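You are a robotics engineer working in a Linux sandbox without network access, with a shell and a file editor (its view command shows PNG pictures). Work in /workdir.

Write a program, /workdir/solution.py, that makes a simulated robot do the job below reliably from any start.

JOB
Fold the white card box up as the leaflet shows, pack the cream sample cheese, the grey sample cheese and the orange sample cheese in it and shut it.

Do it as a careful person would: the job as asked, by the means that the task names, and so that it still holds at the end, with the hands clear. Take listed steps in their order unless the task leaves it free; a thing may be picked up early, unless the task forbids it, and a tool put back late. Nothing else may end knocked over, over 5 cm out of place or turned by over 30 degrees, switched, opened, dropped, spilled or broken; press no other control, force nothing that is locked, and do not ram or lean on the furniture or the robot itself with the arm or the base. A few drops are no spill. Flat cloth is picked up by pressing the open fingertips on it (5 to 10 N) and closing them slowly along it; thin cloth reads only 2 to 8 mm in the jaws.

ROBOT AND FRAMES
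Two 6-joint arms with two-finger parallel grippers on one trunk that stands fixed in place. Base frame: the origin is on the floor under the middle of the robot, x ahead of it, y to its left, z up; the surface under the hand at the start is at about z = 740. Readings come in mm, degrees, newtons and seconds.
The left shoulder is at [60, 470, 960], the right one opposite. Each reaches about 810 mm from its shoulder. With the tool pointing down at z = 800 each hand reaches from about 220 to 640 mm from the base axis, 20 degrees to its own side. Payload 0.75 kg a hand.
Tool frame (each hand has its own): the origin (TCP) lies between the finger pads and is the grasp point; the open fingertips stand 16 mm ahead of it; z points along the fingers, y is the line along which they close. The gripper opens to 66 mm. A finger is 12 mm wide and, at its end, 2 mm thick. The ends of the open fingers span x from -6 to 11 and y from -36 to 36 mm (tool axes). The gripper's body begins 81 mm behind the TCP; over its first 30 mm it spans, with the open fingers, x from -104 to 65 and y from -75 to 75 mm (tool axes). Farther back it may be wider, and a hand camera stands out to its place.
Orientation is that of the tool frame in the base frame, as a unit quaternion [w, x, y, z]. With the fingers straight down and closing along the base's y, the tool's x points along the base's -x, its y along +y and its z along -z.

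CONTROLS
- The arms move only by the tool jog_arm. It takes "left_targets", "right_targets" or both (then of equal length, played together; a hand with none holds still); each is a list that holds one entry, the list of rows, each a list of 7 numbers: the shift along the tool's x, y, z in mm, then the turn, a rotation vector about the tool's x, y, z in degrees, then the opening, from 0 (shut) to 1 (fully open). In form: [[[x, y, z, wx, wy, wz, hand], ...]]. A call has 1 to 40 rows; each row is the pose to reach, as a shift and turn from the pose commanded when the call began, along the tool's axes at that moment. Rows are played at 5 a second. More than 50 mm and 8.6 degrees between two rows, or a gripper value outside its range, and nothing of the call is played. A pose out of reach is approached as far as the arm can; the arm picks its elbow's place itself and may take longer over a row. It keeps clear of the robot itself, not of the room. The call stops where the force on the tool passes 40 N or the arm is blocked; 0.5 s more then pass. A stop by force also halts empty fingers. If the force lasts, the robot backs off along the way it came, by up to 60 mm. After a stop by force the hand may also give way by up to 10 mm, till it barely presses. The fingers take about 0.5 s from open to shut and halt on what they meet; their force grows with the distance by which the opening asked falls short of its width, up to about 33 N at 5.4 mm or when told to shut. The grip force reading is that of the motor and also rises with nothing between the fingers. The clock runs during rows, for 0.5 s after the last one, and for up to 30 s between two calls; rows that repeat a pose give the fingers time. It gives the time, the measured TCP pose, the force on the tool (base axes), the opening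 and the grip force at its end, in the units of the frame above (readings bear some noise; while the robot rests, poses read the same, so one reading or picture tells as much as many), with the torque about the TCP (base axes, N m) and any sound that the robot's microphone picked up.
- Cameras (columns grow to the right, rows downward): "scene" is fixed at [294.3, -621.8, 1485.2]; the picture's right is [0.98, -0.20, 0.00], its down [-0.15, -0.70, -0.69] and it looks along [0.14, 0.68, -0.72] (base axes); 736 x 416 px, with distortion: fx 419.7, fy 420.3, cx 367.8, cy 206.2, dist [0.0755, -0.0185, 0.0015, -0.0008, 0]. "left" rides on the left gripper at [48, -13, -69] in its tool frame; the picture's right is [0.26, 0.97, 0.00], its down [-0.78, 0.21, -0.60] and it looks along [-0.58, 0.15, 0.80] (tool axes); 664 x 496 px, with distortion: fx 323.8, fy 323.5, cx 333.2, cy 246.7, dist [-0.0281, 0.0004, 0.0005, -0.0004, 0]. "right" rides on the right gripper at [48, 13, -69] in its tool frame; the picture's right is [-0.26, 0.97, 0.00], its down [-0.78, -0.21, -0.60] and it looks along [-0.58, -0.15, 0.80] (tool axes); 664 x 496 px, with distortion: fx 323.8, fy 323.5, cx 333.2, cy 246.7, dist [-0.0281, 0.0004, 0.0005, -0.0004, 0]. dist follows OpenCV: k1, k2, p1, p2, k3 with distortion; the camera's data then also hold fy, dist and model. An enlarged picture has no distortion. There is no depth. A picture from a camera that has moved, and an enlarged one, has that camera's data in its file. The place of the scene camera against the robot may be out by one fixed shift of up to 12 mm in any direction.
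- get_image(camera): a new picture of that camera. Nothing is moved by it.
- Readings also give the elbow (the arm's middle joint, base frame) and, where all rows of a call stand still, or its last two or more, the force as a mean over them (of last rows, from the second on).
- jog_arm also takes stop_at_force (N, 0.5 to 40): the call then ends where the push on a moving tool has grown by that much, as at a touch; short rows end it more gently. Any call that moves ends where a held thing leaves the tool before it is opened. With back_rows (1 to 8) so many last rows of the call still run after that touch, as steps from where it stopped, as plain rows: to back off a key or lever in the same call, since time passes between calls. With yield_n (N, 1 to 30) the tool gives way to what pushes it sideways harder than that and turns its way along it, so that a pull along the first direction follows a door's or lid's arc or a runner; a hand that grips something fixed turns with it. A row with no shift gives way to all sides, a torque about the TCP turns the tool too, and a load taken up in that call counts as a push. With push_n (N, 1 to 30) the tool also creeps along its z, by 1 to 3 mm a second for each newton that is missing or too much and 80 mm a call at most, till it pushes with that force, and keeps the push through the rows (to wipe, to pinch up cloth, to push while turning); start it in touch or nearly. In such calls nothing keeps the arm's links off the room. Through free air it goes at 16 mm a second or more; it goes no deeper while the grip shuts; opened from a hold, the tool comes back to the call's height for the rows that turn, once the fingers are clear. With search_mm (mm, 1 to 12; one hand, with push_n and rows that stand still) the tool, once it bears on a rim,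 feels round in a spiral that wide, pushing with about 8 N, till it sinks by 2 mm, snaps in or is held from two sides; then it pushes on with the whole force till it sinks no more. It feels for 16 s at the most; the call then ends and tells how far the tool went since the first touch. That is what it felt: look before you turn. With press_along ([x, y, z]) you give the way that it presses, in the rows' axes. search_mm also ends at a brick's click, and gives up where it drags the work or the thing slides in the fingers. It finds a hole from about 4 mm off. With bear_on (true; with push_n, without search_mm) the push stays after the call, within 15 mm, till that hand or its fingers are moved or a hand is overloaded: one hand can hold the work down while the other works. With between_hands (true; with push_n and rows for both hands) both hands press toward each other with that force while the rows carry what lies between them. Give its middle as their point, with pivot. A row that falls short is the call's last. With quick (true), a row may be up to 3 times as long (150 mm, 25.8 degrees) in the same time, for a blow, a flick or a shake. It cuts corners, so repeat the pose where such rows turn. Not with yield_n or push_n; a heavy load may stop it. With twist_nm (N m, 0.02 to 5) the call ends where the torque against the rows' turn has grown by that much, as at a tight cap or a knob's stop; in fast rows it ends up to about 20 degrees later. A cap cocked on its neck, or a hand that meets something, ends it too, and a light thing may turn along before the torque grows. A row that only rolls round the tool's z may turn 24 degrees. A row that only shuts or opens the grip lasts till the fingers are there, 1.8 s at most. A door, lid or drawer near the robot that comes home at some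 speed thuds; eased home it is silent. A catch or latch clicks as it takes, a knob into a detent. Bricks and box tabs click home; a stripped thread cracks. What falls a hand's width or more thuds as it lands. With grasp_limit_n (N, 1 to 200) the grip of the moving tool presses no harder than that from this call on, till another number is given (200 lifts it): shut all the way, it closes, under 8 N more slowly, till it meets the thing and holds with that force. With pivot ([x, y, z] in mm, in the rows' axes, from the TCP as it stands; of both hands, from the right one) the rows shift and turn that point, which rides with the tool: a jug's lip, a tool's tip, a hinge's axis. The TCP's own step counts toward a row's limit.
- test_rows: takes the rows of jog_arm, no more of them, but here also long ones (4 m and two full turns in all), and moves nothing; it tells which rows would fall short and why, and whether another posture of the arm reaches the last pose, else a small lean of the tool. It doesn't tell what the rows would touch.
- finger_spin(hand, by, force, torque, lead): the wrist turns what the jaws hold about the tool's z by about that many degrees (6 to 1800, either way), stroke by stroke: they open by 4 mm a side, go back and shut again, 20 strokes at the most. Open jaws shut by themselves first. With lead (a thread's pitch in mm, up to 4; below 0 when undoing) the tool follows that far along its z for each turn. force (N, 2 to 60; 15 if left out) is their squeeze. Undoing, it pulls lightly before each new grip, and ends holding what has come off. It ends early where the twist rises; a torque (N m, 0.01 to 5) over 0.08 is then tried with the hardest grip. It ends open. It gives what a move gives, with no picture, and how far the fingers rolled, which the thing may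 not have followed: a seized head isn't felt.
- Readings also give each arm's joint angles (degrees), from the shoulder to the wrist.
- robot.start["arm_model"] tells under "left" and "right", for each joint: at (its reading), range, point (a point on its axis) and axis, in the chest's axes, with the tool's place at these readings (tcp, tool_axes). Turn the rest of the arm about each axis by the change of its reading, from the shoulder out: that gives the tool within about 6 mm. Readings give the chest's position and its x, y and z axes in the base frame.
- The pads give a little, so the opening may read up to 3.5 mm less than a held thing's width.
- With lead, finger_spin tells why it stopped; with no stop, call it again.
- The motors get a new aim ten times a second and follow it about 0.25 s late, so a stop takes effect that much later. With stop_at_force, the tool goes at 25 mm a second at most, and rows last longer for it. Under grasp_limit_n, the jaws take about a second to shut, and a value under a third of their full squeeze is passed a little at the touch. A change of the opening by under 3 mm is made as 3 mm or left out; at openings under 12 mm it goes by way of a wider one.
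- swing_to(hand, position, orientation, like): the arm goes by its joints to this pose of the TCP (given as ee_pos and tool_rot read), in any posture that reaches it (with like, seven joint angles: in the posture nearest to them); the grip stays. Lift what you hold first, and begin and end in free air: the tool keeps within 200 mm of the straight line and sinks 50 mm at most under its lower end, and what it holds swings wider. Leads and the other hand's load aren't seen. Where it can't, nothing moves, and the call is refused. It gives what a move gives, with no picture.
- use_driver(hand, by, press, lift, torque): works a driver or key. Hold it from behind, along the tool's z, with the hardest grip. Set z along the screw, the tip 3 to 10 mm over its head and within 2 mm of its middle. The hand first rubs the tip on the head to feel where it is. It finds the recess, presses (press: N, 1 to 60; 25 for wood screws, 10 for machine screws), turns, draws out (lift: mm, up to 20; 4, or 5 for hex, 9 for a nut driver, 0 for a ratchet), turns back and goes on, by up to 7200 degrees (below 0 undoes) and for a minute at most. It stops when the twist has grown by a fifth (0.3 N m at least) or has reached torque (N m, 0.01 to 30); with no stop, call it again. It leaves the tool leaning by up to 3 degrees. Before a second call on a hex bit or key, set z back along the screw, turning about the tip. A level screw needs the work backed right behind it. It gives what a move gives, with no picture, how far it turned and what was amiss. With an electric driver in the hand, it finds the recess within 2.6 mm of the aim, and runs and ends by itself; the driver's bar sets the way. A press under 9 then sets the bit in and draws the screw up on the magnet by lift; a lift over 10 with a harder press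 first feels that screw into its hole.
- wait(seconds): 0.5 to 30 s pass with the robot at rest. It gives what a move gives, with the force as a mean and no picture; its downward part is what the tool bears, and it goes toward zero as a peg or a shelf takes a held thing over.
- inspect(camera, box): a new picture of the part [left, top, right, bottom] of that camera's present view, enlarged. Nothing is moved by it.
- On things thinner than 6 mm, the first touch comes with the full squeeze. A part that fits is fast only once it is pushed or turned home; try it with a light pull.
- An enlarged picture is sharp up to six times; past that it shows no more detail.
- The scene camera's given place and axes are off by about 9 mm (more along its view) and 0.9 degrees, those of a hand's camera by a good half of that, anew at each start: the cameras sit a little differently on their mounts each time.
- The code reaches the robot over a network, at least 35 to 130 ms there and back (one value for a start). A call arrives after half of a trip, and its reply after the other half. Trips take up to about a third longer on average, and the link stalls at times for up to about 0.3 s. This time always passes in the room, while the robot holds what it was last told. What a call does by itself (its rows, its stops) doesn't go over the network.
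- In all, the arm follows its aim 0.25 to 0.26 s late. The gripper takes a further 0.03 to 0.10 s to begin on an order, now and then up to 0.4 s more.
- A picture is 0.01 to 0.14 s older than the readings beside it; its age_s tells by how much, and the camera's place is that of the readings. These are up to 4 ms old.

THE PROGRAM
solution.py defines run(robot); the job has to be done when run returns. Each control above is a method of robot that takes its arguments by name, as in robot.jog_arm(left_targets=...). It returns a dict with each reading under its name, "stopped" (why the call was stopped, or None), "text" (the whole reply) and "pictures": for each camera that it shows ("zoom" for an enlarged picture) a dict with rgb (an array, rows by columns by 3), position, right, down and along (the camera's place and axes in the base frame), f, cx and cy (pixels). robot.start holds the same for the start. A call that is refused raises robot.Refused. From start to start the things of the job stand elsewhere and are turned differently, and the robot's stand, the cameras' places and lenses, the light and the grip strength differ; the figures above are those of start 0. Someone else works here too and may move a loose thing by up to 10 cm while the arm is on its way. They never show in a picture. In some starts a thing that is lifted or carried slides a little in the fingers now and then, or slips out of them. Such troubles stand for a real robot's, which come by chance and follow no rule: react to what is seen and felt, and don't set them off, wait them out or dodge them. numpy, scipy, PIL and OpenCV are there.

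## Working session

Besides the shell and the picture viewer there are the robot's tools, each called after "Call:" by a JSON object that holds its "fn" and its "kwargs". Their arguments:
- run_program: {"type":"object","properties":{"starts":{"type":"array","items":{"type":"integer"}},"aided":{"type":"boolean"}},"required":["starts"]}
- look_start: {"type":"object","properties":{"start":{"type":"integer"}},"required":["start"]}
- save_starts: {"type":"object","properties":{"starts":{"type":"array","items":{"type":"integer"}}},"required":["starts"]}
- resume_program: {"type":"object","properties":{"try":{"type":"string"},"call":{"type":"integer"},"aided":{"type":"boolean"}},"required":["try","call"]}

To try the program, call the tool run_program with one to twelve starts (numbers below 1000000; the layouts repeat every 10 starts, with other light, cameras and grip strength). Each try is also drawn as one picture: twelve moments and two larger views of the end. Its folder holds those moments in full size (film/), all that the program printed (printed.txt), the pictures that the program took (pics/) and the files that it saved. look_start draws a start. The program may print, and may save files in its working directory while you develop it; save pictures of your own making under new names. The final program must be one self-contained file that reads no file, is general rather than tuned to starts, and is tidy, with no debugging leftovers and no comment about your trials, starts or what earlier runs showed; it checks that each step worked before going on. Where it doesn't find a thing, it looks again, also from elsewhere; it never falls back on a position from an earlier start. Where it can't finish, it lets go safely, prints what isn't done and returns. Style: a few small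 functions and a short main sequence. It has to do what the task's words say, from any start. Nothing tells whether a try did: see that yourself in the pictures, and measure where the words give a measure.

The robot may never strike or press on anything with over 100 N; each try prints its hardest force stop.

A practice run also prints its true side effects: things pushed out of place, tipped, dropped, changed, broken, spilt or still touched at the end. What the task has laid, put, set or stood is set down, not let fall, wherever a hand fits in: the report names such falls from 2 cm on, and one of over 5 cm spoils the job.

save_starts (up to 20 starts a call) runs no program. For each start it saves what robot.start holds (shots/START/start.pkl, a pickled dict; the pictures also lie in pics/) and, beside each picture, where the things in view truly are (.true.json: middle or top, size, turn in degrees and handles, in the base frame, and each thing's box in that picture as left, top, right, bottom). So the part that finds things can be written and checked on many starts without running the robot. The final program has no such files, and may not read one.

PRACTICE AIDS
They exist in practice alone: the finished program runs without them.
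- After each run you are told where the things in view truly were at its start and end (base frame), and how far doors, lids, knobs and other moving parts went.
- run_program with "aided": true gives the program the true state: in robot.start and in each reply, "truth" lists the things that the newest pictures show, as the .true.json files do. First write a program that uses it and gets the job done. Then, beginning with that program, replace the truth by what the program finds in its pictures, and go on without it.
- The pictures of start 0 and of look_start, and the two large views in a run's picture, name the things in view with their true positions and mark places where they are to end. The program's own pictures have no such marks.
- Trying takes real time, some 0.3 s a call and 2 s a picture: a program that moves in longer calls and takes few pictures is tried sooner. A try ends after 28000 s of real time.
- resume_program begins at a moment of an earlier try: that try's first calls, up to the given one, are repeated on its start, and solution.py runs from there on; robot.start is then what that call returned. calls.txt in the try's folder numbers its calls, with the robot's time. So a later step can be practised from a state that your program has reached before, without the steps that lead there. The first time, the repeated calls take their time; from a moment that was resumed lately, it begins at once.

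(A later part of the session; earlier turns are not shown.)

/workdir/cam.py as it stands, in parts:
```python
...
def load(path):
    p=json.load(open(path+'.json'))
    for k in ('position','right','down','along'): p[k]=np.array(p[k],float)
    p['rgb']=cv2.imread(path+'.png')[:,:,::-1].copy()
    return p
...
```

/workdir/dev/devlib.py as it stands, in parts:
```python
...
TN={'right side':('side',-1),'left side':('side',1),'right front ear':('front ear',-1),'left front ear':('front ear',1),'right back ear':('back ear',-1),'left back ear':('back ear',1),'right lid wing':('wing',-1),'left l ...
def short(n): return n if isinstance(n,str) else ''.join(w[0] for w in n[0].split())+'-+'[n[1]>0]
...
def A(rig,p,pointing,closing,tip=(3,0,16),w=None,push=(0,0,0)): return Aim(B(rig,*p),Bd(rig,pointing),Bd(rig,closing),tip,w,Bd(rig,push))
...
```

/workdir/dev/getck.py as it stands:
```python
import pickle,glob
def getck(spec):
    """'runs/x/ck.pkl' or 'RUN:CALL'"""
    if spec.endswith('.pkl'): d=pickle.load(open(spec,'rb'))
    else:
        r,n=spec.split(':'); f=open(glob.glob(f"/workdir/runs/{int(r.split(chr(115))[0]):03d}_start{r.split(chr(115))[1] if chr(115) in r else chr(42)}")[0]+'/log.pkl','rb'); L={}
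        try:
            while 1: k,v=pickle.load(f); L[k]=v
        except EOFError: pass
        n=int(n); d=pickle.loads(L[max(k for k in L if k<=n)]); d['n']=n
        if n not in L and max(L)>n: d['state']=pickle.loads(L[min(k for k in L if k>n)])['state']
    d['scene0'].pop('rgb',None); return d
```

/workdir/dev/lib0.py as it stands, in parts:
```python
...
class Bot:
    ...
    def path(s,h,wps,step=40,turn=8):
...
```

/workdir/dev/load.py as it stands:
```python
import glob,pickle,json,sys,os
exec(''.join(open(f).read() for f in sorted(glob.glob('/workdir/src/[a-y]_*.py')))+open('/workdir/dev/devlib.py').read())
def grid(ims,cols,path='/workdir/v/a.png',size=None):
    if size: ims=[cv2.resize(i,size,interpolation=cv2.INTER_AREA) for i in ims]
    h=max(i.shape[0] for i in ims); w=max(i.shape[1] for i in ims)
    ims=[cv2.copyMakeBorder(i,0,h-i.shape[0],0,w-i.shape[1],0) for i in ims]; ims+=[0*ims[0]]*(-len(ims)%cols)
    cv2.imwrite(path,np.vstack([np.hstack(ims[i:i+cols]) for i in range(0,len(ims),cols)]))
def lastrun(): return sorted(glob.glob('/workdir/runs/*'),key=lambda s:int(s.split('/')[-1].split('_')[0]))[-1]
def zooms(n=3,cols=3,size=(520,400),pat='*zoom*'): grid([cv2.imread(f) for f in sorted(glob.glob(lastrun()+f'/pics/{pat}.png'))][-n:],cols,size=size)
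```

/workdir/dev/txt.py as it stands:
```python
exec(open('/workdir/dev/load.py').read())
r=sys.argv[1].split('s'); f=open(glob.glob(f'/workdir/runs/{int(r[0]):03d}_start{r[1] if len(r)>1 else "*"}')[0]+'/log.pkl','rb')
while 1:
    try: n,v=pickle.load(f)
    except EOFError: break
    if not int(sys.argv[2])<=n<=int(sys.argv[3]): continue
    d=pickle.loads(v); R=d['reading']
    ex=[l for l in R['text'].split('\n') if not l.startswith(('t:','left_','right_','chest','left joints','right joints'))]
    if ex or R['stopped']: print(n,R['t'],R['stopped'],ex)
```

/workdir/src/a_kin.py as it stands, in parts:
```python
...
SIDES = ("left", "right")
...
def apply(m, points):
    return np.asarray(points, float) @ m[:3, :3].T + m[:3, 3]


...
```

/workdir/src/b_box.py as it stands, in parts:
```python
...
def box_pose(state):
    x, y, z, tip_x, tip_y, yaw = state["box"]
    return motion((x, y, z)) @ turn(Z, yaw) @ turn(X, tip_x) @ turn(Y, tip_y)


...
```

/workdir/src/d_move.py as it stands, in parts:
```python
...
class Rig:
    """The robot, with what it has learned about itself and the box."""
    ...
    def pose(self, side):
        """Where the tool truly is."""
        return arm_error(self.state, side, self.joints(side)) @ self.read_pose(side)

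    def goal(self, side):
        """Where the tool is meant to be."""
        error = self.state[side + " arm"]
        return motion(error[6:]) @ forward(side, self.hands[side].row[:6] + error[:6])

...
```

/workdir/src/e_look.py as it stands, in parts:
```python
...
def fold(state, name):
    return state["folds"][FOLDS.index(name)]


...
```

```bash
cd /workdir && python3 dev/logs.py 61s16 lr 341 380 | cut -c1-230; python3 dev/txt.py 61s16 341 380
```

```text
341 |l w65 tips -127,165,263 -72,203,263 e -0,-0,4 F 1,-4,2 |r w8 tips -6,-98,19 5,-98,19 e -1,3,4 F -8,-6,4  407,-69,1 be-=89 be+=92 s-=86 s+=81 fe-=84 fe+=84 
344 |l w65 tips -127,166,263 -72,204,263 e -0,-0,4 F 1,-4,2 |r w8 tips -6,-98,19 4,-98,19 e -1,3,4 F -8,-6,4  407,-69,1  
345 |l w65 tips -127,166,263 -72,204,263 e -0,-0,4 F 1,-2,2 |r w8 tips -6,-97,3 4,-97,3 e -1,3,-1 F -0,1,16  407,-69,1  
346 |l w65 tips 0,92,84 1,131,30 e 0,1,-1 F -7,6,5 |r w8 tips -6,-97,3 4,-97,3 e -1,3,-1 F -1,1,15  407,-69,1 inner=8 rim=52 front=48 
347 |l w65 tips -1,78,76 -1,117,22 e -1,0,-3 F -9,6,4 |r w8 tips -6,-97,3 4,-97,3 e -1,3,-1 F -1,-0,16  407,-69,1 rim=57 front=45 
348 |l w66 tips -2,34,77 -3,85,33 e -3,0,-6 F -11,16,4 |r w8 tips -6,-97,3 4,-97,3 e -0,3,-1 F -3,-5,16  407,-69,1 rim=52 front=88 fe-=91 fe+=94 
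349 |l w61 tips -1,48,80 -1,91,34 e -1,-0,3 F 1,6,11 |r w8 tips -5,-98,3 5,-98,3 e 0,3,-1 F -3,-5,17  407,-70,1 inner=14 front=78 fe-=88 fe+=87 
350 |l w51 tips 6,56,53 6,96,18 e 6,9,-7 F -8,15,8 |r w8 tips -2,-102,3 8,-102,3 e 3,-2,-1 F -2,-5,18  413,-75,-1 inner=23 rim=90 front=50 fe+=89 s-=88 s+=87 
351 |l w44 tips 7,46,44 6,90,29 e -2,1,-5 F -11,18,4 |r w8 tips -2,-103,3 8,-102,3 e 3,-2,-1 F -2,-6,19  413,-75,-1 inner=107 back=2 rim=13 front=66 fe-=105 fe+=112 s-=92 s+=92 
352 |l w42 tips 7,43,41 7,87,36 e -1,-2,0 F -9,19,8 |r w8 tips -2,-103,3 8,-102,3 e 3,-2,-1 F -2,-5,18  413,-75,-1 inner=116 rim=2 front=71 fe-=88 fe+=114 s-=89 
353 |l w42 tips 9,45,32 9,89,31 e 1,-1,-1 F -7,16,7 |r w8 tips -2,-102,3 8,-102,3 e 3,-2,-1 F -3,-7,17  413,-75,-1 inner=111 back=2 rim=5 front=74 
354 |l w42 tips 9,44,28 9,89,27 e 1,-4,2 F 2,0,8 |r w8 tips -2,-103,3 8,-102,3 e 3,-2,-1 F -4,-6,17  413,-75,0  
355 |l w42 tips 9,44,27 9,89,26 e 2,-8,7 F 6,-9,8 |r w8 tips -2,-102,3 8,-102,3 e 3,-2,-1 F -3,-4,18  413,-75,0  
356 |l w42 tips 9,45,25 9,90,26 e 1,-6,10 F -7,12,9 |r w8 tips -2,-102,3 8,-102,3 e 3,-2,-1 F -2,-4,17  413,-75,0  
357 |l w42 tips 10,51,27 10,96,23 e 2,-3,9 F -8,14,11 |r w8 tips -2,-102,3 8,-102,3 e 3,-2,-1 F -1,-3,16  413,-75,-1 front=66 rim=13 fe+=97 fe-=94 
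358 |l w42 tips 9,51,20 9,95,25 e 1,-4,7 F -6,11,20 |r w8 tips -2,-103,3 8,-102,3 e 3,-2,-1 F -2,-3,16  413,-75,-1 inner=105 front=72 rim=16 fe-=100 fe+=101 
359 |l w42 tips 10,54,25 10,98,21 e 2,-1,7 F -10,15,11 |r w8 tips -2,-102,3 8,-102,3 e 3,-2,-1 F -2,-2,17  413,-75,-1 front=63 fe+=88 fe-=88 s+=89 s-=89 
360 |l w42 tips 9,52,18 9,96,24 e 1,-3,5 F -8,15,20 |r w8 tips -2,-102,3 8,-102,3 e 3,-2,-1 F -2,-2,18  413,-75,-1 front=70 rim=18 fe+=99 fe-=100 s+=92 s-=92 
361 |l w42 tips 10,54,23 10,99,20 e 2,-0,5 F -10,16,10 |r w8 tips -2,-102,3 8,-102,3 e 3,-2,-1 F -1,-2,16  413,-75,-1 front=62 fe+=89 fe-=89 s+=89 s-=89 
362 |l w42 tips 9,59,14 9,103,20 e 1,4,1 F -8,17,19 |r w8 tips -2,-102,3 8,-102,3 e 3,-2,-1 F -0,-2,17  413,-75,-1 inner=95 rim=26 fe+=94 fe-=95 
363 |l w42 tips 10,57,21 10,100,18 e 2,2,4 F -12,17,9 |r w8 tips -2,-102,3 8,-102,3 e 3,-2,-1 F -1,-3,15  413,-75,-1 front=59 rim=20 fe-=87 fe+=86 s-=88 s+=84 
364 |l w42 tips 10,61,12 9,104,18 e 2,6,-1 F -11,20,22 |r w8 tips -2,-103,3 8,-102,3 e 4,-2,-1 F -1,-2,17  413,-75,-1 rim=29 fe+=88 s+=90 s-=90 
365 |l w42 tips 10,58,19 10,102,16 e 2,4,2 F -8,15,6 |r w8 tips -2,-102,3 8,-102,3 e 3,-2,-1 F -1,-3,17  413,-75,-1 front=57 rim=22 fe+=86 s-=88 s+=84 
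366 |l w41 tips 10,63,11 9,106,17 e 2,7,-2 F -5,10,18 |r w8 tips -2,-103,3 8,-102,3 e 4,-2,-1 F -0,-3,16  413,-75,-1 front=59 rim=31 fe+=89 s+=90 s-=90 
367 |l w41 tips 8,57,67 7,100,67 e -0,1,-5 F 3,-5,-10 |r w8 tips -2,-102,3 8,-102,3 e 3,-1,-1 F -1,-2,17  412,-79,0 front=30 back=20 fe+=78 fe-=85 s+=86 
368 |l w41 tips 5,56,65 4,99,65 e -4,0,-7 F -0,-1,-8 |r w8 tips -3,-100,3 7,-100,3 e 2,0,-1 F -1,-1,16  410,-77,1 front=36 rim=27 fe+=84 
369 |l w41 tips 7,57,69 6,99,69 e -1,0,-3 F -0,0,-7 |r w8 tips -4,-152,106 6,-152,106 e 1,-2,2 F 9,5,-2  411,-76,0 front=42 rim=25 back=9 lid=4 
371 |l w65 tips 48,217,255 100,179,271 e -1,0,5 F -5,4,-5 |r w65 tips 53,-286,274 -10,-299,256 e -2,0,6 F 2,3,-3  409,64,-78 inner=62 rim=22 back=3 lid=-1 
371 |l w65 tips 48,217,255 100,179,271 e -1,0,5 F -5,4,-5 |r w65 tips 53,-286,274 -10,-299,256 e -2,0,6 F 2,3,-3  409,64,-78  
374 |l w65 tips -127,166,262 -72,204,263 e -1,1,4 F 7,-9,3 |r w65 tips -120,-259,264 -160,-206,264 e -2,-6,5 F 7,2,3  409,64,-78  
377 |l w65 tips -128,167,262 -72,205,263 e -1,2,4 F 7,-8,2 |r w65 tips -205,-567,248 -162,-515,247 e -2,2,-1 F -5,5,-4  409,64,-78  
380 |l w65 tips -128,166,263 -73,204,263 e -2,1,4 F -3,3,-0 |r w65 tips -203,-566,249 -160,-515,249 e -0,2,1 F 4,-1,-0  409,64,-78  
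```

View /workdir/runs/061_start16/film.png

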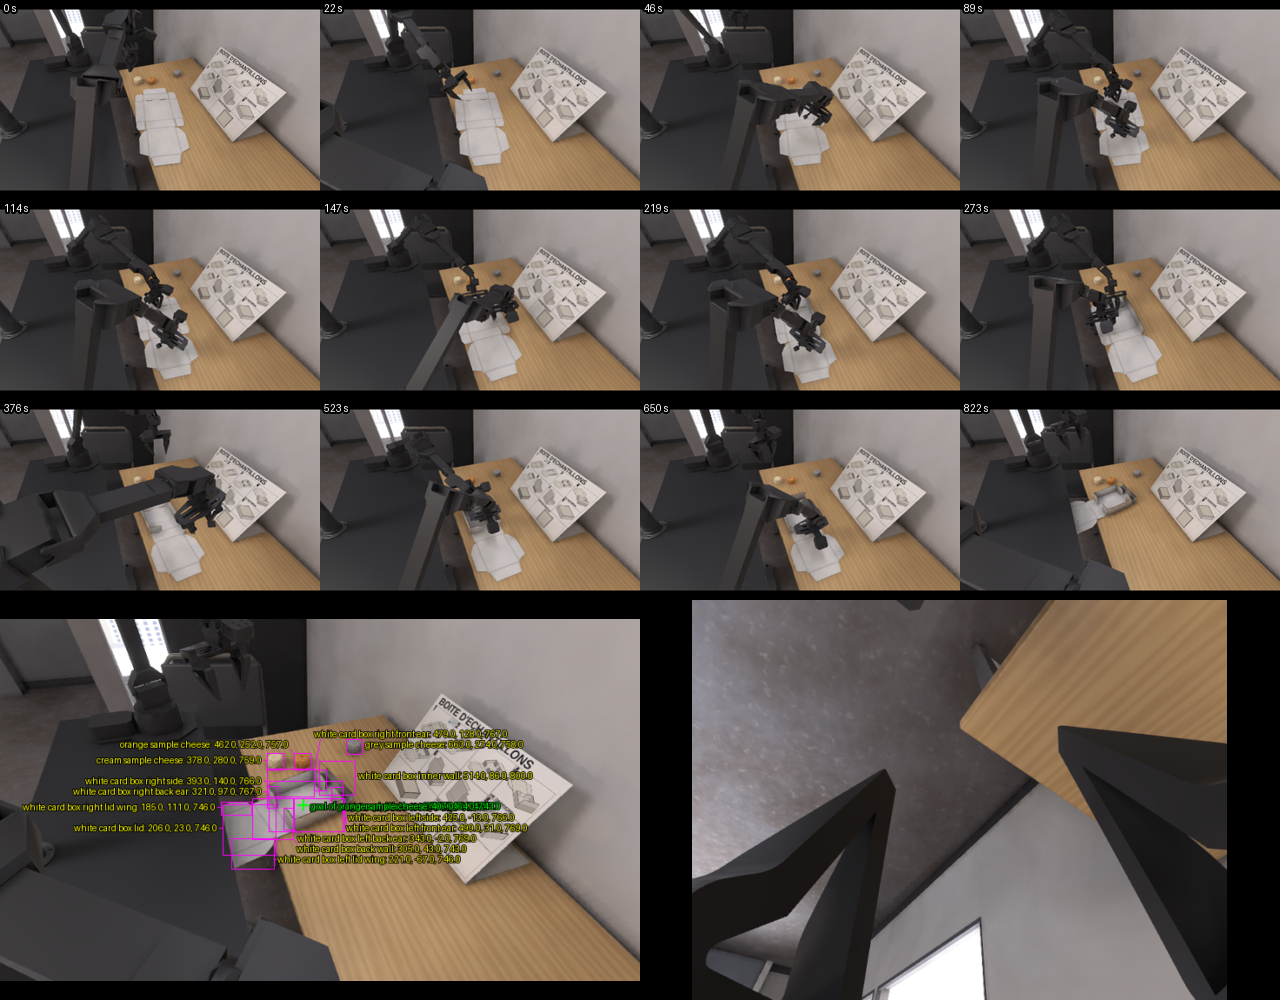

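```bash
cd /workdir && cat > dev/roll.py <<'E'
#!/usr/bin/env python3
"""roll.py RUNsSTART...: the calls of close_front"""
exec(open('/workdir/dev/load.py').read())
for a in sys.argv[1:]:
    r=a.split('s'); f=open(glob.glob(f'/workdir/runs/{int(r[0]):03d}_start{r[1]}')[0]+'/log.pkl','rb'); print(a); k=0; A={}; last=None
    while 1:
        try: n,v=pickle.load(f)
        except EOFError: break
        d=pickle.loads(v); R=Rig.__new__(Rig); R.state=d['state']; R.reading=d['reading']; R.hands={h:type('H',(),d['hands'][h]) for h in SIDES}
        T=R.reading.get('truth') or []; A.update({short(TN[t['name'][15:]]):t['now'] for t in T if 'now' in t})
        M=np.linalg.inv(box_pose(R.state)); J=lambda p: ','.join(f'{v:.0f}' for v in p)
        rt=apply(M@R.pose('right'),(2.5,0,16))
        if not(abs(rt[1]+100)<20 and rt[2]<8 and fold(R.state,'front')>20 and fold(R.state,'front')<70): k=0; continue
        k+=1
        if not 3<=k<=9: continue
        h='left'; w=R.reading[h+'_gripper_width']; g=R.hands[h].row[6]
        print(n,f"w{w:.0f}/{g:.0f} f{R.reading[h+'_finger_force']:.0f} tips {J(apply(M@R.pose(h),(2.5,-w/2-1,16)))} {J(apply(M@R.pose(h),(2.5,w/2+1,16)))} e {J(apply(M@R.pose(h),(2.5,0,16))-apply(M@R.goal(h),(2.5,0,16)))} F {J(R.reading[h+'_ft_force'])}",*(f'{k}={A[k]:.0f}' for k in('front','rim','inner','fe+','fe-')))
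E
python3 dev/roll.py 61s16 61s1 61s2 61s3 61s5 61s10 61s14 61s18 61s19
```

```text
61s16
347 w65/66 f0 tips -1,78,76 -1,117,22 e -1,0,-3 F -9,6,4 front=45 rim=57 inner=10 fe+=84 fe-=84
348 w66/66 f4 tips -2,34,77 -3,85,33 e -3,0,-6 F -11,16,4 front=88 rim=52 inner=10 fe+=94 fe-=91
349 w61/44 f29 tips -1,48,80 -1,91,34 e -1,-0,3 F 1,6,11 front=78 rim=50 inner=14 fe+=87 fe-=88
350 w51/48 f16 tips 6,56,53 6,96,18 e 6,9,-7 F -8,15,8 front=50 rim=90 inner=23 fe+=89 fe-=87
351 w44/40 f18 tips 7,46,44 6,90,29 e -2,1,-5 F -11,18,4 front=66 rim=13 inner=107 fe+=112 fe-=105
352 w42/37 f28 tips 7,43,41 7,87,36 e -1,-2,0 F -9,19,8 front=71 rim=2 inner=116 fe+=114 fe-=88
353 w42/35 f30 tips 9,45,32 9,89,31 e 1,-1,-1 F -7,16,7 front=74 rim=5 inner=111 fe+=116 fe-=88
61s1
311 w65/66 f0 tips 0,77,78 1,116,23 e 1,-0,-1 F -8,6,4 front=45 rim=62 inner=12 fe+=82 fe-=83
312 w65/66 f2 tips -3,34,79 -3,85,35 e -3,0,-4 F -8,11,4 front=89 rim=58 inner=12 fe+=99 fe-=95
313 w44/44 f1 tips -3,54,65 -4,86,31 e -3,-0,-6 F 6,-3,-2 front=88 rim=58 inner=12 fe+=97 fe-=94
314 w44/44 f0 tips -3,47,57 -3,84,30 e -3,-2,-2 F -8,10,5 front=91 rim=64 inner=19 fe+=102 fe-=99
315 w41/41 f0 tips 2,47,42 3,87,24 e -6,0,-6 F -8,11,3 front=86 rim=90 inner=21 fe+=89 fe-=89
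316 w39/37 f1 tips 4,48,35 4,88,33 e -4,1,-5 F -8,11,4 front=88 rim=97 inner=25 fe+=90 fe-=90
317 w34/35 f0 tips 4,50,29 4,87,30 e -3,0,-3 F -8,12,6 front=88 rim=98 inner=35 fe+=90 fe-=90
61s2
326 w65/66 f0 tips 0,79,77 0,118,22 e 0,2,-2 F -6,7,4 front=44 rim=64 inner=11 fe+=82 fe-=83
327 w65/66 f1 tips -3,34,79 -3,85,36 e -3,0,-4 F -7,12,3 front=88 rim=59 inner=11 fe+=98 fe-=94
328 w44/44 f1 tips -3,53,66 -3,85,33 e -3,-1,-5 F 7,-4,-3 front=89 rim=62 inner=12 fe+=102 fe-=99
329 w44/45 f0 tips -2,49,58 -2,86,30 e -2,-0,-1 F -7,10,4 front=92 rim=63 inner=14 fe+=105 fe-=102
330 w42/42 f2 tips 1,46,51 2,85,31 e -6,-2,3 F -10,14,12 front=91 rim=63 inner=30 fe+=104 fe-=102
331 w39/38 f2 tips 3,45,47 3,85,35 e -5,-2,6 F -10,13,16 front=91 rim=57 inner=45 fe+=103 fe-=101
332 w36/35 f1 tips 6,54,26 6,91,23 e -2,4,-6 F -6,10,6 front=88 rim=89 inner=50 fe+=89 fe-=89
61s3
321 w66/66 f0 tips 3,80,77 2,119,22 e 3,3,-2 F -8,8,5 front=56 rim=66 inner=11 fe+=83 fe-=83
322 w66/66 f0 tips -4,32,79 -5,84,34 e -4,-1,-4 F -10,13,3 front=87 rim=60 inner=11 fe+=97 fe-=93
323 w44/44 f1 tips -3,50,68 -3,82,35 e -3,-4,-3 F 3,-1,2 front=90 rim=60 inner=12 fe+=101 fe-=99
324 w47/46 f0 tips -3,48,56 -2,86,26 e -3,-0,-3 F -8,10,5 front=87 rim=69 inner=18 fe+=97 fe-=93
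325 w41/41 f2 tips 1,48,43 2,87,25 e -6,1,-6 F -10,10,5 front=86 rim=90 inner=20 fe+=91 fe-=89
326 w38/37 f1 tips 4,49,38 4,89,35 e -4,2,-3 F -10,12,6 front=86 rim=91 inner=27 fe+=89 fe-=89
327 w34/35 f1 tips 4,51,31 4,87,31 e -4,1,-2 F -6,8,5 front=88 rim=97 inner=33 fe+=90 fe-=90
61s5
343 w66/66 f0 tips -0,79,76 0,119,21 e 0,2,-3 F -6,6,5 front=43 rim=65 inner=11 fe+=82 fe-=82
344 w66/66 f0 tips -3,34,79 -3,85,35 e -3,0,-4 F -8,12,4 front=88 rim=60 inner=11 fe+=99 fe-=94
345 w44/44 f1 tips -3,53,65 -3,85,32 e -3,-1,-6 F 5,-4,-2 front=88 rim=61 inner=12 fe+=99 fe-=97
346 w44/44 f0 tips -2,47,59 -2,84,32 e -2,-2,-0 F -7,10,5 front=91 rim=63 inner=16 fe+=104 fe-=101
347 w41/42 f0 tips 3,48,43 3,86,23 e -5,-0,-5 F -8,10,4 front=87 rim=92 inner=19 fe+=90 fe-=90
348 w38/37 f1 tips 5,49,37 5,89,33 e -3,2,-4 F -7,10,5 front=88 rim=97 inner=24 fe+=90 fe-=90
349 w35/35 f0 tips 6,50,30 6,87,30 e -2,1,-2 F -7,11,6 front=88 rim=97 inner=35 fe+=90 fe-=90
61s10
357 w65/66 f0 tips 0,79,77 0,118,22 e 0,2,-2 F -8,7,5 front=45 rim=64 inner=14 fe+=82 fe-=84
358 w66/66 f0 tips -3,34,79 -3,85,35 e -3,0,-4 F -9,14,4 front=90 rim=57 inner=14 fe+=100 fe-=96
359 w44/44 f1 tips -1,54,67 -1,85,34 e -1,-0,-4 F 7,-4,-2 front=89 rim=56 inner=14 fe+=98 fe-=95
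360 w44/45 f0 tips -0,49,58 -0,85,30 e -0,-0,-1 F -6,9,6 front=91 rim=65 inner=18 fe+=101 fe-=98
361 w44/42 f0 tips 1,46,43 2,87,23 e -6,-0,-5 F -9,10,4 front=90 rim=86 inner=23 fe+=94 fe-=94
362 w38/37 f1 tips 4,49,36 4,89,32 e -3,1,-4 F -8,13,4 front=88 rim=97 inner=26 fe+=90 fe-=90
363 w35/35 f0 tips 5,49,30 5,87,29 e -3,-0,-3 F -9,14,6 front=88 rim=97 inner=36 fe+=90 fe-=90
61s14
417 w66/66 f0 tips -0,78,77 -0,118,21 e -0,1,-3 F -8,7,4 front=45 rim=65 inner=12 fe+=82 fe-=82
418 w66/66 f1 tips -4,33,79 -5,85,35 e -5,-1,-4 F -11,14,4 front=89 rim=58 inner=12 fe+=99 fe-=96
419 w44/44 f0 tips -3,51,66 -3,83,33 e -3,-3,-5 F 7,-4,-1 front=89 rim=58 inner=12 fe+=97 fe-=95
420 w44/45 f0 tips -3,48,56 -3,85,29 e -3,-0,-2 F -9,11,5 front=89 rim=68 inner=16 fe+=98 fe-=96
421 w41/41 f1 tips 2,47,42 2,87,24 e -6,0,-6 F -10,10,5 front=86 rim=90 inner=18 fe+=89 fe-=89
422 w36/37 f1 tips 5,49,35 5,87,33 e -3,1,-5 F -11,14,5 front=88 rim=97 inner=24 fe+=90 fe-=90
423 w36/35 f0 tips 6,49,29 5,87,29 e -2,-1,-3 F -3,4,5 front=88 rim=97 inner=33 fe+=90 fe-=90
61s18
299 w65/66 f0 tips 2,79,76 1,117,22 e 1,1,-3 F -9,8,4 front=42 rim=65 inner=13 fe+=81 fe-=83
300 w65/66 f1 tips -3,33,78 -4,84,35 e -4,-1,-4 F -10,14,3 front=90 rim=57 inner=13 fe+=102 fe-=96
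301 w44/44 f1 tips -3,52,66 -3,84,33 e -3,-2,-5 F 7,-4,-1 front=89 rim=64 inner=15 fe+=102 fe-=100
302 w44/45 f0 tips -2,48,57 -2,85,30 e -2,-1,-1 F -9,10,5 front=91 rim=64 inner=17 fe+=103 fe-=101
303 w41/42 f1 tips 2,49,43 2,88,24 e -6,1,-5 F -10,10,5 front=86 rim=90 inner=21 fe+=89 fe-=89
304 w38/37 f1 tips 5,50,35 5,89,32 e -3,2,-5 F -8,13,5 front=88 rim=97 inner=26 fe+=90 fe-=90
305 w35/35 f0 tips 5,49,29 5,86,28 e -3,-0,-4 F -8,13,6 front=88 rim=97 inner=36 fe+=90 fe-=90
61s19
345 w64/66 f0 tips 0,79,76 0,117,22 e 0,1,-3 F -9,8,5 front=42 rim=66 inner=11 fe+=84 fe-=82
346 w64/66 f2 tips -3,34,79 -3,84,36 e -3,-0,-4 F -9,13,4 front=87 rim=60 inner=11 fe+=96 fe-=94
347 w44/44 f1 tips -3,52,67 -3,84,34 e -3,-2,-4 F 6,-2,1 front=89 rim=64 inner=13 fe+=99 fe-=99
348 w47/46 f0 tips -3,48,57 -3,86,27 e -3,-1,-2 F -7,9,4 front=88 rim=69 inner=16 fe+=97 fe-=97
349 w40/41 f1 tips 2,49,43 2,87,25 e -6,1,-5 F -10,10,4 front=87 rim=93 inner=17 fe+=90 fe-=90
350 w37/37 f1 tips 5,48,36 5,88,33 e -3,1,-4 F -8,12,5 front=88 rim=97 inner=24 fe+=90 fe-=90
351 w34/35 f1 tips 5,50,29 5,86,29 e -3,-0,-4 F -8,13,5 front=88 rim=98 inner=35 fe+=90 fe-=90
```

```bash
cd /workdir && cat runs/061_start7/printed.txt | cut -c1-600; python3 dev/logs.py 61s7 lr 250 330 | cut -c1-200 | awk '{ if ($0 ~ /tips/) print }' | uniq -f1 | head -70
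```

```text
cal off [ 4.3 -4.1 -0. ]
[117] 398,-77,-5 s+=83/84; [165] 406,-76,1 s-=86/87; [187] 406,-78,1 be-=92/91; [209] 405,-79,0 be+=91/90; [231] 406,-77,-0 fe-=83/85; [253] 405,-76,1 fe+=81/82; Hitch: the left hand cannot reach [418.  61. 778.]
Hitch: the left hand cannot reach [418.  61. 778.]
  [326] LOOK True [-0.  1. -0.] 0.74 1250 rim:63/8 inner:16/70
[326] 403,-73,-0 rim=63/8 inner=16/70; [356] 404,-72,-1 front=49/52; Hitch: the arm was stopped: too hard or too far
Hitch: the right hand is off its course
  [392] LOOK True [-1.  0. -0.] 0.72 1118 rim:68/27 inner:21/73
Hitch: the arm was stopped: too hard or too far
  [411] LOOK True [-1.  1. -0.] 0.72 1205 rim:68/27 inner:21/73
Hitch: the arm was stopped: too hard or too far
  [430] LOOK True [-1.  1. -0.] 0.71 1207 rim:68/27 inner:21/73
Hitch: the arm was stopped: too hard or too far
  [449] LOOK True [-0.  1. -0.] 0.72 1250 rim:66/27 inner:21/73
Hitch: the arm was stopped: too hard or too far
  [468] LOOK True [-1.  1. -0.] 0.72 1245 rim:66/27 inner:21/73
Hitch: the arm was stopped: too hard or too far
  [487] LOOK True [-1.  1. -1.] 0.73 1258 rim:65/27 inner:21/73
[487] 405,10,-45 front=53/51 rim=65/27 inner=21/73; Not done: folding the box, packing the cream cheese, packing the grey cheese, packing the orange cheese, shutting the box (these panels are not folded: ['front', 'rim', 'inner']).
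250 |l w64 tips -151,669,249 -193,720,249 e -0,1,0 F -3,-4,-3 |r w65 tips -119,-257,263 -161,-204,262 e -3,-2,4 F 5,3,2  402,-73,1 be-=91 s-=86 be+=90 s+=84 fe-=85 fe+=82 
253 |l w64 tips -135,669,251 -176,721,251 e -0,0,2 F 3,4,1 |r w65 tips -122,-255,262 -163,-202,262 e -2,-2,4 F -4,-2,-0  402,-73,1  
254 |l w64 tips -135,669,251 -176,721,251 e -1,0,2 F 2,4,1 |r w8 tips -4,-18,14 5,-18,14 e 0,-0,0 F -8,-7,4  402,-73,1  
257 |l w64 tips -135,671,251 -176,722,251 e -1,0,2 F 2,4,1 |r w8 tips -5,-16,14 5,-16,14 e 0,-0,0 F -8,-7,4  402,-73,1  
258 |l w64 tips -135,671,251 -176,722,251 e -1,0,2 F 2,4,0 |r w8 tips -4,-16,3 6,-15,3 e 1,0,-1 F -4,-4,15  402,-73,1  
259 |l w64 tips 17,124,72 18,190,72 e -2,0,-1 F -6,9,1 |r w8 tips -4,-16,3 6,-15,3 e 1,0,-1 F -3,-3,16  402,-73,1  
260 |l w64 tips 17,124,15 17,190,12 e -2,0,-3 F 2,-3,4 |r w8 tips -4,-16,3 6,-15,3 e 1,0,-1 F -3,-2,15  402,-73,1  
261 |l w65 tips 18,125,4 17,192,2 e -2,2,-0 F -2,0,16 |r w8 tips -4,-16,3 6,-15,3 e 1,0,-1 F -3,-3,15  402,-73,1  
262 |l w60 tips 18,126,4 18,187,1 e -1,2,-1 F -2,10,18 |r w8 tips -4,-16,3 6,-16,3 e 1,0,-2 F -1,-8,16  402,-73,1  
263 |l w53 tips 17,128,4 18,174,33 e -2,4,-4 F -9,23,20 |r w8 tips -4,-16,3 6,-15,3 e 2,0,-1 F -3,-6,16  402,-73,1 inner=29 rim=13 fe-=101 
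264 |l w61 tips 6,139,126 7,192,160 e 1,0,-2 F 10,-16,-3 |r w8 tips -4,-16,3 6,-15,3 e 1,0,-1 F -3,-6,16  402,-73,1 fe-=85 inner=8 rim=0 
266 |l w61 tips 5,139,126 6,192,160 e -0,0,-2 F 1,-0,-0 |r w16 tips -23,-31,132 -5,-31,132 e -2,-2,1 F 6,6,-3  402,-72,1  
269 |l w64 tips 53,214,248 103,175,264 e -1,-1,-3 F -12,10,-4 |r w64 tips 49,-287,270 -13,-299,254 e -3,0,4 F 8,4,1  402,-72,1  
272 |l w64 tips -121,170,262 -66,205,262 e 1,1,4 F 7,-9,2 |r w64 tips -122,-253,263 -161,-200,263 e -2,-2,4 F 7,4,3  402,-72,1  
275 |l w64 tips -135,670,249 -175,722,249 e 0,-0,0 F -5,-4,-4 |r w64 tips -122,-253,262 -162,-201,262 e -2,-2,4 F 6,3,1  402,-72,1  
278 |l w64 tips -136,668,249 -176,719,250 e 0,-0,1 F 2,2,-2 |r w64 tips -122,-255,262 -161,-203,262 e -2,-2,3 F -4,-4,-1  402,-72,1  
279 |l w64 tips -136,668,250 -176,720,250 e -0,-0,1 F 2,1,-1 |r w7 tips -5,-17,13 5,-17,13 e 0,1,-1 F -8,-7,3  402,-72,1  
282 |l w64 tips -136,669,250 -177,721,250 e -0,-0,1 F 2,1,-1 |r w7 tips -5,-15,13 4,-16,13 e 0,1,-1 F -8,-7,3  402,-72,1  
283 |l w64 tips -136,669,250 -177,721,250 e -0,-0,1 F 2,2,-1 |r w7 tips -5,-16,3 4,-16,3 e 0,0,-1 F -4,-4,18  402,-72,1  
284 |l w64 tips 18,126,72 18,191,72 e -1,2,-1 F -6,8,2 |r w7 tips -5,-16,3 4,-16,3 e 0,0,-1 F -4,-3,17  402,-72,1  
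285 |l w64 tips 18,124,16 18,190,13 e -1,0,-2 F 1,-2,3 |r w7 tips -5,-16,3 5,-16,3 e 0,0,-1 F -3,-4,17  402,-72,1  
286 |l w65 tips 18,126,4 18,193,2 e -2,2,-0 F -0,-0,17 |r w7 tips -5,-16,3 5,-16,3 e 1,0,-1 F -3,-4,17  402,-72,1  
287 |l w59 tips 18,126,4 17,186,1 e -2,1,-1 F -3,10,18 |r w7 tips -5,-16,3 5,-16,3 e 1,0,-2 F -0,-7,19  402,-72,1  
288 |l w50 tips 17,130,4 17,174,32 e -2,5,-5 F -11,25,18 |r w7 tips -4,-16,3 5,-16,3 e 1,0,-2 F 1,-4,19  402,-72,1 inner=42 rim=8 fe-=99 
289 |l w58 tips 4,140,127 4,191,160 e -1,-1,-1 F 9,-17,-2 |r w7 tips -5,-16,3 5,-15,3 e 1,1,-1 F -2,-5,18  402,-72,1 fe-=85 inner=16 rim=1 
291 |l w58 tips 4,139,127 5,190,159 e -1,-1,-1 F 5,-9,1 |r w15 tips -23,-29,132 -5,-29,132 e -1,0,2 F 9,8,-3  401,-72,1  
294 |l w64 tips 53,215,248 103,175,264 e -1,-1,-3 F -13,8,-4 |r w63 tips 50,-288,271 -12,-300,255 e -2,-1,4 F 9,3,2  401,-72,1  
297 |l w64 tips -122,169,262 -67,205,262 e 1,1,3 F 7,-8,3 |r w63 tips -122,-253,263 -162,-200,263 e -2,-2,4 F 6,3,4  401,-72,1  
300 |l w64 tips -136,671,248 -176,723,248 e 0,1,-0 F -5,-4,-3 |r w63 tips -123,-253,263 -162,-201,262 e -3,-2,4 F 6,2,3  401,-72,1  
303 |l w64 tips -134,668,250 -175,720,250 e -1,0,1 F 1,3,-2 |r w63 tips -121,-254,260 -160,-202,260 e -2,-1,1 F -5,-2,-4  401,-72,1  
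304 |l w64 tips 55,141,92 55,198,59 e -3,1,-1 F -9,6,3 |r w63 tips -121,-254,261 -160,-201,261 e -2,-1,2 F -3,-1,-3  401,-72,1  
305 |l w64 tips 56,139,93 56,196,59 e -2,-0,-1 F -7,5,2 |r w9 tips -5,65,14 6,65,14 e 1,-0,-2 F -6,-7,3  401,-72,1  
308 |l w64 tips 54,140,93 55,197,59 e -2,-0,-1 F -7,5,2 |r w9 tips -6,66,14 5,66,14 e 1,-0,-2 F -6,-7,3  401,-72,1  
309 |l w64 tips 55,140,93 55,197,59 e -2,-1,-1 F -5,4,3 |r w9 tips -8,95,4 3,95,4 e -1,-1,-2 F -5,-7,17  400,-72,2 fe-=80 
310 |l w64 tips 53,142,51 53,198,17 e -3,1,-2 F 1,-2,3 |r w9 tips -8,95,4 3,95,4 e -1,-1,-2 F -5,-6,16  400,-72,2  
311 |l w64 tips 58,137,34 58,194,-0 e 2,9,-1 F -12,14,11 |r w9 tips -7,95,4 3,95,4 e -1,-1,-2 F -6,-7,16  400,-72,2  
312 |l w14 tips 58,102,39 58,114,28 e 1,2,-3 F -8,11,6 |r w9 tips -6,96,4 4,96,4 e 0,-1,-2 F -6,-8,14  399,-71,0 inner=116 rim=20 
314 |l w26 tips 56,171,104 56,193,85 e -0,1,0 F 8,-6,-5 |r w9 tips -6,96,4 4,96,4 e 0,-0,-2 F -3,-6,16  399,-71,0 rim=8 inner=70 
315 |l w26 tips 56,172,104 55,193,85 e -1,2,0 F 8,-6,-6 |r w9 tips -7,15,107 4,15,107 e -0,-1,1 F 10,7,-4  399,-70,0  
317 |l w65 tips 55,216,254 106,176,272 e 2,-0,5 F 9,-7,1 |r w64 tips 52,-288,271 -11,-301,254 e -2,-1,4 F 9,4,1  399,-70,0  
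320 |l w65 tips -123,170,262 -67,206,262 e 1,2,4 F 7,-8,2 |r w64 tips -121,-255,262 -161,-202,262 e -2,-3,4 F 5,4,3  399,-70,0  
323 |l w65 tips -136,666,249 -178,719,249 e 0,-1,1 F -3,-3,-3 |r w64 tips -122,-255,262 -162,-202,262 e -3,-3,3 F 5,3,3  399,-70,0  
326 |l w65 tips -150,660,249 -193,712,250 e 0,-1,1 F 4,2,-1 |r w64 tips -112,-260,261 -153,-208,260 e -2,-3,2 F -3,-5,-3  399,-70,0  
327 |l w65 tips -150,660,250 -193,712,250 e 0,-1,2 F 3,0,-1 |r w7 tips -4,-8,15 5,-8,15 e 1,-0,-0 F -7,-7,5  399,-70,0  
330 |l w65 tips -151,660,250 -194,712,250 e 0,-1,2 F 3,0,-1 |r w7 tips -5,-9,15 5,-9,15 e 1,-0,-0 F -7,-7,5  399,-70,0  
```

```bash
cd /workdir && cat > dev/curl.py <<'E'
#!/usr/bin/env python3
"""curl.py 'glob': the calls of curl_front"""
exec(open('/workdir/dev/load.py').read())
for a in sorted(sum((glob.glob('/workdir/runs/'+g) for g in sys.argv[1:]),[])):
    if not os.path.exists(a+'/log.pkl'): continue
    f=open(a+'/log.pkl','rb'); print(a[14:],end=' '); A={}; last=None
    while 1:
        try: n,v=pickle.load(f)
        except EOFError: break
        d=pickle.loads(v); R=Rig.__new__(Rig); R.state=d['state']; R.reading=d['reading']; R.hands={h:type('H',(),d['hands'][h]) for h in SIDES}
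        T=R.reading.get('truth') or []; A.update({short(TN[t['name'][15:]]):t['now'] for t in T if 'now' in t})
        M=np.linalg.inv(box_pose(R.state)); J=lambda p: ','.join(f'{v:.0f}' for v in p)
        if fold(R.state,'rim')>40 or A.get('front',0)>25: print(f"END {A.get('rim',0):.0f}/{A.get('inner',0):.0f}",end=''); break
        if 'rim' not in A: continue
        now=(A['rim'],A['inner'])
        if last is not None and abs(np.subtract(now,last)).max()>2:
            h='left'; w=R.reading[h+'_gripper_width']
            print(f"[{n}] {now[0]:.0f}/{now[1]:.0f}"+(f" v{apply(M@R.pose(h),(2.5,-w/2-1,16))[1]:.0f} w{w:.0f} F{np.linalg.norm(R.reading[h+'_ft_force']):.0f} x{R.state['box'][0]:.0f}" if 20<sum(now)<70 and w>35 else ''),end=' ')
        last=now
    print()
E
sed -i '1a import os' dev/curl.py; python3 dev/curl.py '061*' '060*' '059*' '058*' | cut -c1-220
```

```text
058_start13 [149] 10/32 v126 w54 F40 x405 [150] -0/10 
058_start15 [167] 9/27 v133 w45 F16 x407 [168] 0/10 [181] 98/30 [183] 60/14 END 60/14
058_start17 [162] 10/31 v125 w54 F30 x421 [163] 1/9 [176] 106/30 [178] 64/14 END 64/14
059_start1 
059_start2 [202] 12/24 v133 w49 F33 x398 [203] 0/6 [216] 105/24 [218] 64/10 END 64/10
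059_start4 [255] 12/26 v134 w47 F39 x402 [256] 1/6 [273] 108/23 [275] 65/11 END 65/11
059_start6 [215] 8/27 v137 w47 F24 x408 [216] 1/8 [229] 112/23 [231] 67/11 END 67/11
059_start7 [183] 14/24 v131 w51 F34 x412 [184] 1/5 [197] 105/21 [199] 63/10 END 63/10
059_start9 [279] 9/29 v134 w46 F37 x401 [280] 0/9 [293] 103/28 [295] 62/14 END 62/14
060_start3 
061_start1 [246] 11/28 v134 w46 F28 x411 [247] 1/8 [260] 105/29 [262] 64/13 END 64/13
061_start10 [265] 7/31 v137 w43 F23 x412 [266] 0/10 [306] 105/30 [308] 63/14 END 63/14
061_start14 [352] 10/29 v132 w49 F32 x408 [353] 0/8 [366] 104/25 [368] 65/12 END 65/12
061_start16 [282] 12/27 v132 w48 F34 x412 [283] 1/8 [296] 104/27 [298] 63/12 END 63/12
061_start18 [234] 11/27 v134 w46 F38 x401 [235] 0/8 [248] 106/29 [250] 64/13 END 64/13
061_start19 [280] 12/27 v131 w48 F34 x406 [281] 1/8 [294] 110/23 [296] 66/12 END 66/12
061_start2 [251] 13/26 v133 w49 F37 x407 [252] 0/7 [275] 108/26 [277] 65/12 END 65/12
061_start3 [256] 10/28 v133 w48 F33 x407 [257] 1/8 [270] 105/27 [272] 64/12 END 64/12
061_start5 [278] 14/27 v128 w52 F30 x402 [279] 0/7 [292] 108/24 [294] 65/12 END 65/12
061_start7 [263] 13/29 v128 w53 F32 x405 [264] 0/8 [288] 8/42 v130 w50 F33 x406 [289] 1/16 [312] 20/116 [314] 8/70 END 8/70
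```

```bash
cd /workdir && cat dev/chk.py dev/t25.py dev/load.py dev/ed.py; python3 - <<'E'
import pickle
for n in (278,303):
    d=pickle.load(open(f'runs/061_start7/look_{n}.pkl','rb')); print(d[-1]['folds'].round(), d[-1]['box'].round())
E
```

```text
#!/usr/bin/env python3
"""chk.py experiment.py [ck.pkl]: dry run with clearance checks; shot(rig) draws."""
exec(open('/workdir/dev/load.py').read()); exec(open('/workdir/dev/body.py').read())
from scipy.spatial import ConvexHull
SHOTS=[]
def hulls(side,pose,opening):
    out=[]
    for lo,hi in (((-20,-75,-100),(20,75,-68)),((-38,-22,-130),(20,22,-80)),((-62,-10,-125),(-38,10,-105)),((20,-22,-92),(60,22,-68)),((-30,-28,-225),(25,28,-130))):
        out.append(apply(pose,_box(lo,hi,999)))
    out.append(apply(pose@motion((-88,0,-110),(0,27,0)),_box((-23,-25,-14),(23,25,14),999)))
    for f in fingers(opening):
        out.append(apply(pose,f[f[:,2]>-35])); out.append(apply(pose,f[f[:,2]<-31]))
    q=inverse(side,pose)
    if q is not None:
        a=arm_pts(side,q); out+=[a[:len(_FA)],a[len(_FA):]]
    return out
def draw(state,hands,tag='',views=((-90,0),(180,0),(180,89.9)),scale=1.15,size=(430,380),mid=None):
    tris=[]
    for side,(pose,op) in hands.items():
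        for P in hulls(side,pose,op):
            for s in ConvexHull(P,qhull_options='QJ').simplices: tris.append((P[s],(200,120,60) if side=='left' else (60,90,210)))
    for name,m in panel_poses(state['folds'],box_pose(state)).items():
        o=np.array(PANELS[name][3],float); o=apply(m,np.c_[o,np.zeros(len(o))]); c=o.mean(0)
        col=(235,235,235) if name in('floor','lid') else (150,230,230) if 'ear' in str(name) else (170,225,170) if isinstance(name,tuple) else (220,190,230)
        for a,b in zip(o,np.roll(o,-1,0)): tris.append((np.array([a,b,c]),col))
    ims=[]; mid=apply(box_pose(state),(0,0,70) if mid is None else mid)
    for az,el in views:
        az,el=np.radians([az,el]); e=np.array([np.cos(az)*np.cos(el),np.sin(az)*np.cos(el),np.sin(el)]); r=unit(np.cross(Z,e)); u=np.cross(e,r)
        W,H=size; im=np.full((H,W,3),255,np.uint8); zb=np.full((H,W),-1e9)
        pr=lambda P: np.c_[W/2+(P-mid)@r*scale,H/2-(P-mid)@u*scale,(P-mid)@e]
        for T,col in tris:
            p=pr(T); n=np.cross(T[1]-T[0],T[2]-T[0]); 
            if np.linalg.norm(n)<1e-3: continue
            n=unit(n); sh=.55+.45*abs(n@unit(e+.5*u+.3*r))
            lo=np.clip(np.floor(p[:,:2].min(0))-1,0,(W,H)).astype(int); hi=np.clip(np.ceil(p[:,:2].max(0))+2,0,(W,H)).astype(int)
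            if (hi<=lo).any(): continue
            m=np.zeros((hi[1]-lo[1],hi[0]-lo[0]),np.uint8); cv2.fillConvexPoly(m,np.round((p[:,:2]-lo)*16).astype(np.int32),1,8,4)
            yy,xx=np.nonzero(m); yy+=lo[1]; xx+=lo[0]
            if abs(n@e)>.03: co=np.linalg.solve(np.c_[p[:,:2],np.ones(3)],p[:,2]); z=np.clip(co[0]*xx+co[1]*yy+co[2],p[:,2].min(),p[:,2].max())
            else: z=np.full(len(xx),p[:,2].max()); sh=.3
            k=z>zb[yy,xx]; zb[yy[k],xx[k]]=z[k]; im[yy[k],xx[k]]=np.array(col)*sh
        if el<.01: y=int(pr(np.array([[0,0,740.]]))[0,1]); cv2.line(im,(0,y+1),(W,y+1),(60,140,190),1)
        cv2.putText(im,f'{tag} az{np.degrees(az):.0f}',(3,12),0,.4,(0,0,0)); ims.append(im)
    return ims
def panel_gaps(state,P):
    """least distance from points to each panel's faces"""
    out={}
    for name,m in panel_poses(state['folds'],box_pose(state)).items():
        L=apply(np.linalg.inv(m),P); hull=cv2.convexHull(np.float32(PANELS[name][3]))[:,0]
        d=np.max([(L[:,:2]-a)@unit([b[1]-a[1],a[0]-b[0]]) for a,b in zip(hull,np.roll(hull,-1,0))],0)
        out[name]=(np.hypot(np.maximum(d,0),np.maximum(abs(L[:,2])-0,0))-1.5).min()
    return out
class Fake:
    Refused=Exception
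    def __init__(s): s.start={'t':0}
    def wait(s,**k): return RIG.reading
def shot(rig,tag='',**k): SHOTS.extend(draw(rig.state,{h:(rig.goal(h),rig.hands[h].row[6]) for h in SIDES},tag,**k))
LOW=[]; TR={}; STAT={}
def _aims(self,side,track):
    TR[side]=track; h=self.hands[side]; h.row=track[-1]; self.reading[side+'_gripper_width']=50; self.reading[side+'_finger_force']=9; return track
def _play(self,aims,**kw):
    global RIG; RIG=self
    n=len(next(iter(aims.values()))); self.reading['t']+=n/5+.6; self.robot.n+=1+(n-1)//40
    for i in range(n):
        parts={}
        for h in SIDES:
            row=TR[h][i] if h in aims else self.hands[h].row; e=self.state[h+' arm']
            parts[h]=hand_parts(h,motion(e[6:])@forward(h,row[:6]+e[:6]),row[6])
            if h in aims:
                for k,v in (('stand',stand_gap(parts[h])),('table',min(parts[h][k][:,2].min() for k in('body','arm'))-740),('q4',abs(row[4])),('q5',175-abs(row[5])),('q3',175-abs(row[3])),('q1',90-row[1])):
                    STAT[h[0]+k]=min(STAT.get(h[0]+k,1e9),v)
        for h in aims:
            P=np.vstack(list(parts[h].values())); P=P[P[:,2]<785]
            LOW.append(P)
            if len(P): STAT['-ymax']=min(STAT.get('-ymax',1e9),-P[:,1].max() if P[:,1].max()>130 else 99); STAT['-xmax']=min(STAT.get('-xmax',1e9),-P[:,0].max() if P[:,0].max()>540 else 99)
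        g=gap(*parts.values()); STAT['hh']=min(STAT.get('hh',1e9),g)
        if g<20 and os.environ.get('HH'):
            import traceback; print('  hh %.0f'%g,i,n,[f.name+':'+str(f.lineno) for f in traceback.extract_stack()[-4:-2]])
def tell(rig,tag=''):
    s=f'{tag:12s} t={rig.reading["t"]:.0f} '+' '.join(f'{k}={v:.0f}' for k,v in STAT.items() if v<30); STAT.clear()
    for h in SIDES:
        for k,P in hand_parts(h,rig.goal(h),rig.hands[h].row[6]).items():
            g={short(n) if not isinstance(n,str) else n:v for n,v in panel_gaps(rig.state,P).items() if v<6}
            if g: s+=f' |{h[0]}.{k} '+','.join(f'{n}:{v:.0f}' for n,v in g.items())
    print(s)
Rig.swing=lambda *a:None; Rig.commands=_aims; Rig.play=_play; Rig.pose=Rig.goal
def snap(*a,**k): pass
def checkpoint(*a): pass
def relocate(*a,**k): pass
DRY=True
def update_box(rig,views,expected): rig.state=with_folds(rig.state,expected); return True
Rig.view=Rig.scene_view=lambda *a:None
def spot_cheese(st,v,name,mid,reach): return np.r_[mid[:2],740.],2
def felt_lid_angle(*a): return LIDA
LIDA=154
def let_go(rig): pass
if __name__=='__main__':
    BLOB=None
    if len(sys.argv)>2:
        exec(open('/workdir/dev/getck.py').read()); d=getck(sys.argv[2]); BLOB=base64.b64encode(zlib.compress(pickle.dumps(d)))
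    exec(open(sys.argv[1]).read())
    try: run(Fake())
    except Failed as e: print('FAILED',e)
    if SHOTS: grid(SHOTS,3)
def main(rig):
    rig.state['box'][[0,1,5]]=440,-20,8; tell(rig,'start')
    for step in FOLDING[:7]: _step0(rig,*step); tell(rig,str(list(step[2]))[:14])
    for f in (0,48):
        setf(rig,'front',f); rig.state['box'][[0,1,5]]=420,-60,-6; place_box(rig,*HOOKED); tell(rig,'hooked')
    setf(rig,'front',0)
    for step in FOLDING[7:]: _step0(rig,*step); tell(rig,str(list(step[2]))[:14])
    for n,p in zip(CHEESES,((682,186),(295,308),(400,250))):
        find_cheese(rig,n,[p]); tell(rig,'find'); carry_cheese(rig,n,np.r_[p,740.],place_in_box(rig,n)); survey(rig); tell(rig,n)
    for p in ((400, 250), (590, 250), (520, 80), (330, 90), (520, 400),(295,308),(260,380)): find_cheese(rig,n,[p]); tell(rig,str(p))
    _step0(rig,*SHUTTING); tell(rig,'shut')
import glob,pickle,json,sys,os
exec(''.join(open(f).read() for f in sorted(glob.glob('/workdir/src/[a-y]_*.py')))+open('/workdir/dev/devlib.py').read())
def grid(ims,cols,path='/workdir/v/a.png',size=None):
    if size: ims=[cv2.resize(i,size,interpolation=cv2.INTER_AREA) for i in ims]
    h=max(i.shape[0] for i in ims); w=max(i.shape[1] for i in ims)
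    ims=[cv2.copyMakeBorder(i,0,h-i.shape[0],0,w-i.shape[1],0) for i in ims]; ims+=[0*ims[0]]*(-len(ims)%cols)
    cv2.imwrite(path,np.vstack([np.hstack(ims[i:i+cols]) for i in range(0,len(ims),cols)]))
def lastrun(): return sorted(glob.glob('/workdir/runs/*'),key=lambda s:int(s.split('/')[-1].split('_')[0]))[-1]
def zooms(n=3,cols=3,size=(520,400),pat='*zoom*'): grid([cv2.imread(f) for f in sorted(glob.glob(lastrun()+f'/pics/{pat}.png'))][-n:],cols,size=size)
import re,glob
def sub(p,a,b,n=1):
    p='/workdir/'+p; s=open(p).read(); assert a in s,(p,a); open(p,'w').write(s.replace(a,b) if n==0 else s.replace(a,b,n))
def cut(p,a,b,new):
    p='/workdir/'+p; s=open(p).read(); i=s.index(a); j=s.index(b,i) if b else len(s); open(p,'w').write(s[:i]+new+s[j:]); return s[i:j]
[ 0.  3.  3.  0.  0.  0. 83. 81. 91.  0. 86. 83. 92.  0.] [405. -76. 742.   0.   0.   1.]
[ 0.  8.  8.  0.  0.  0. 83. 81. 91.  0. 86. 83. 92.  0.] [404. -75. 742.   0.   0.   1.]
```

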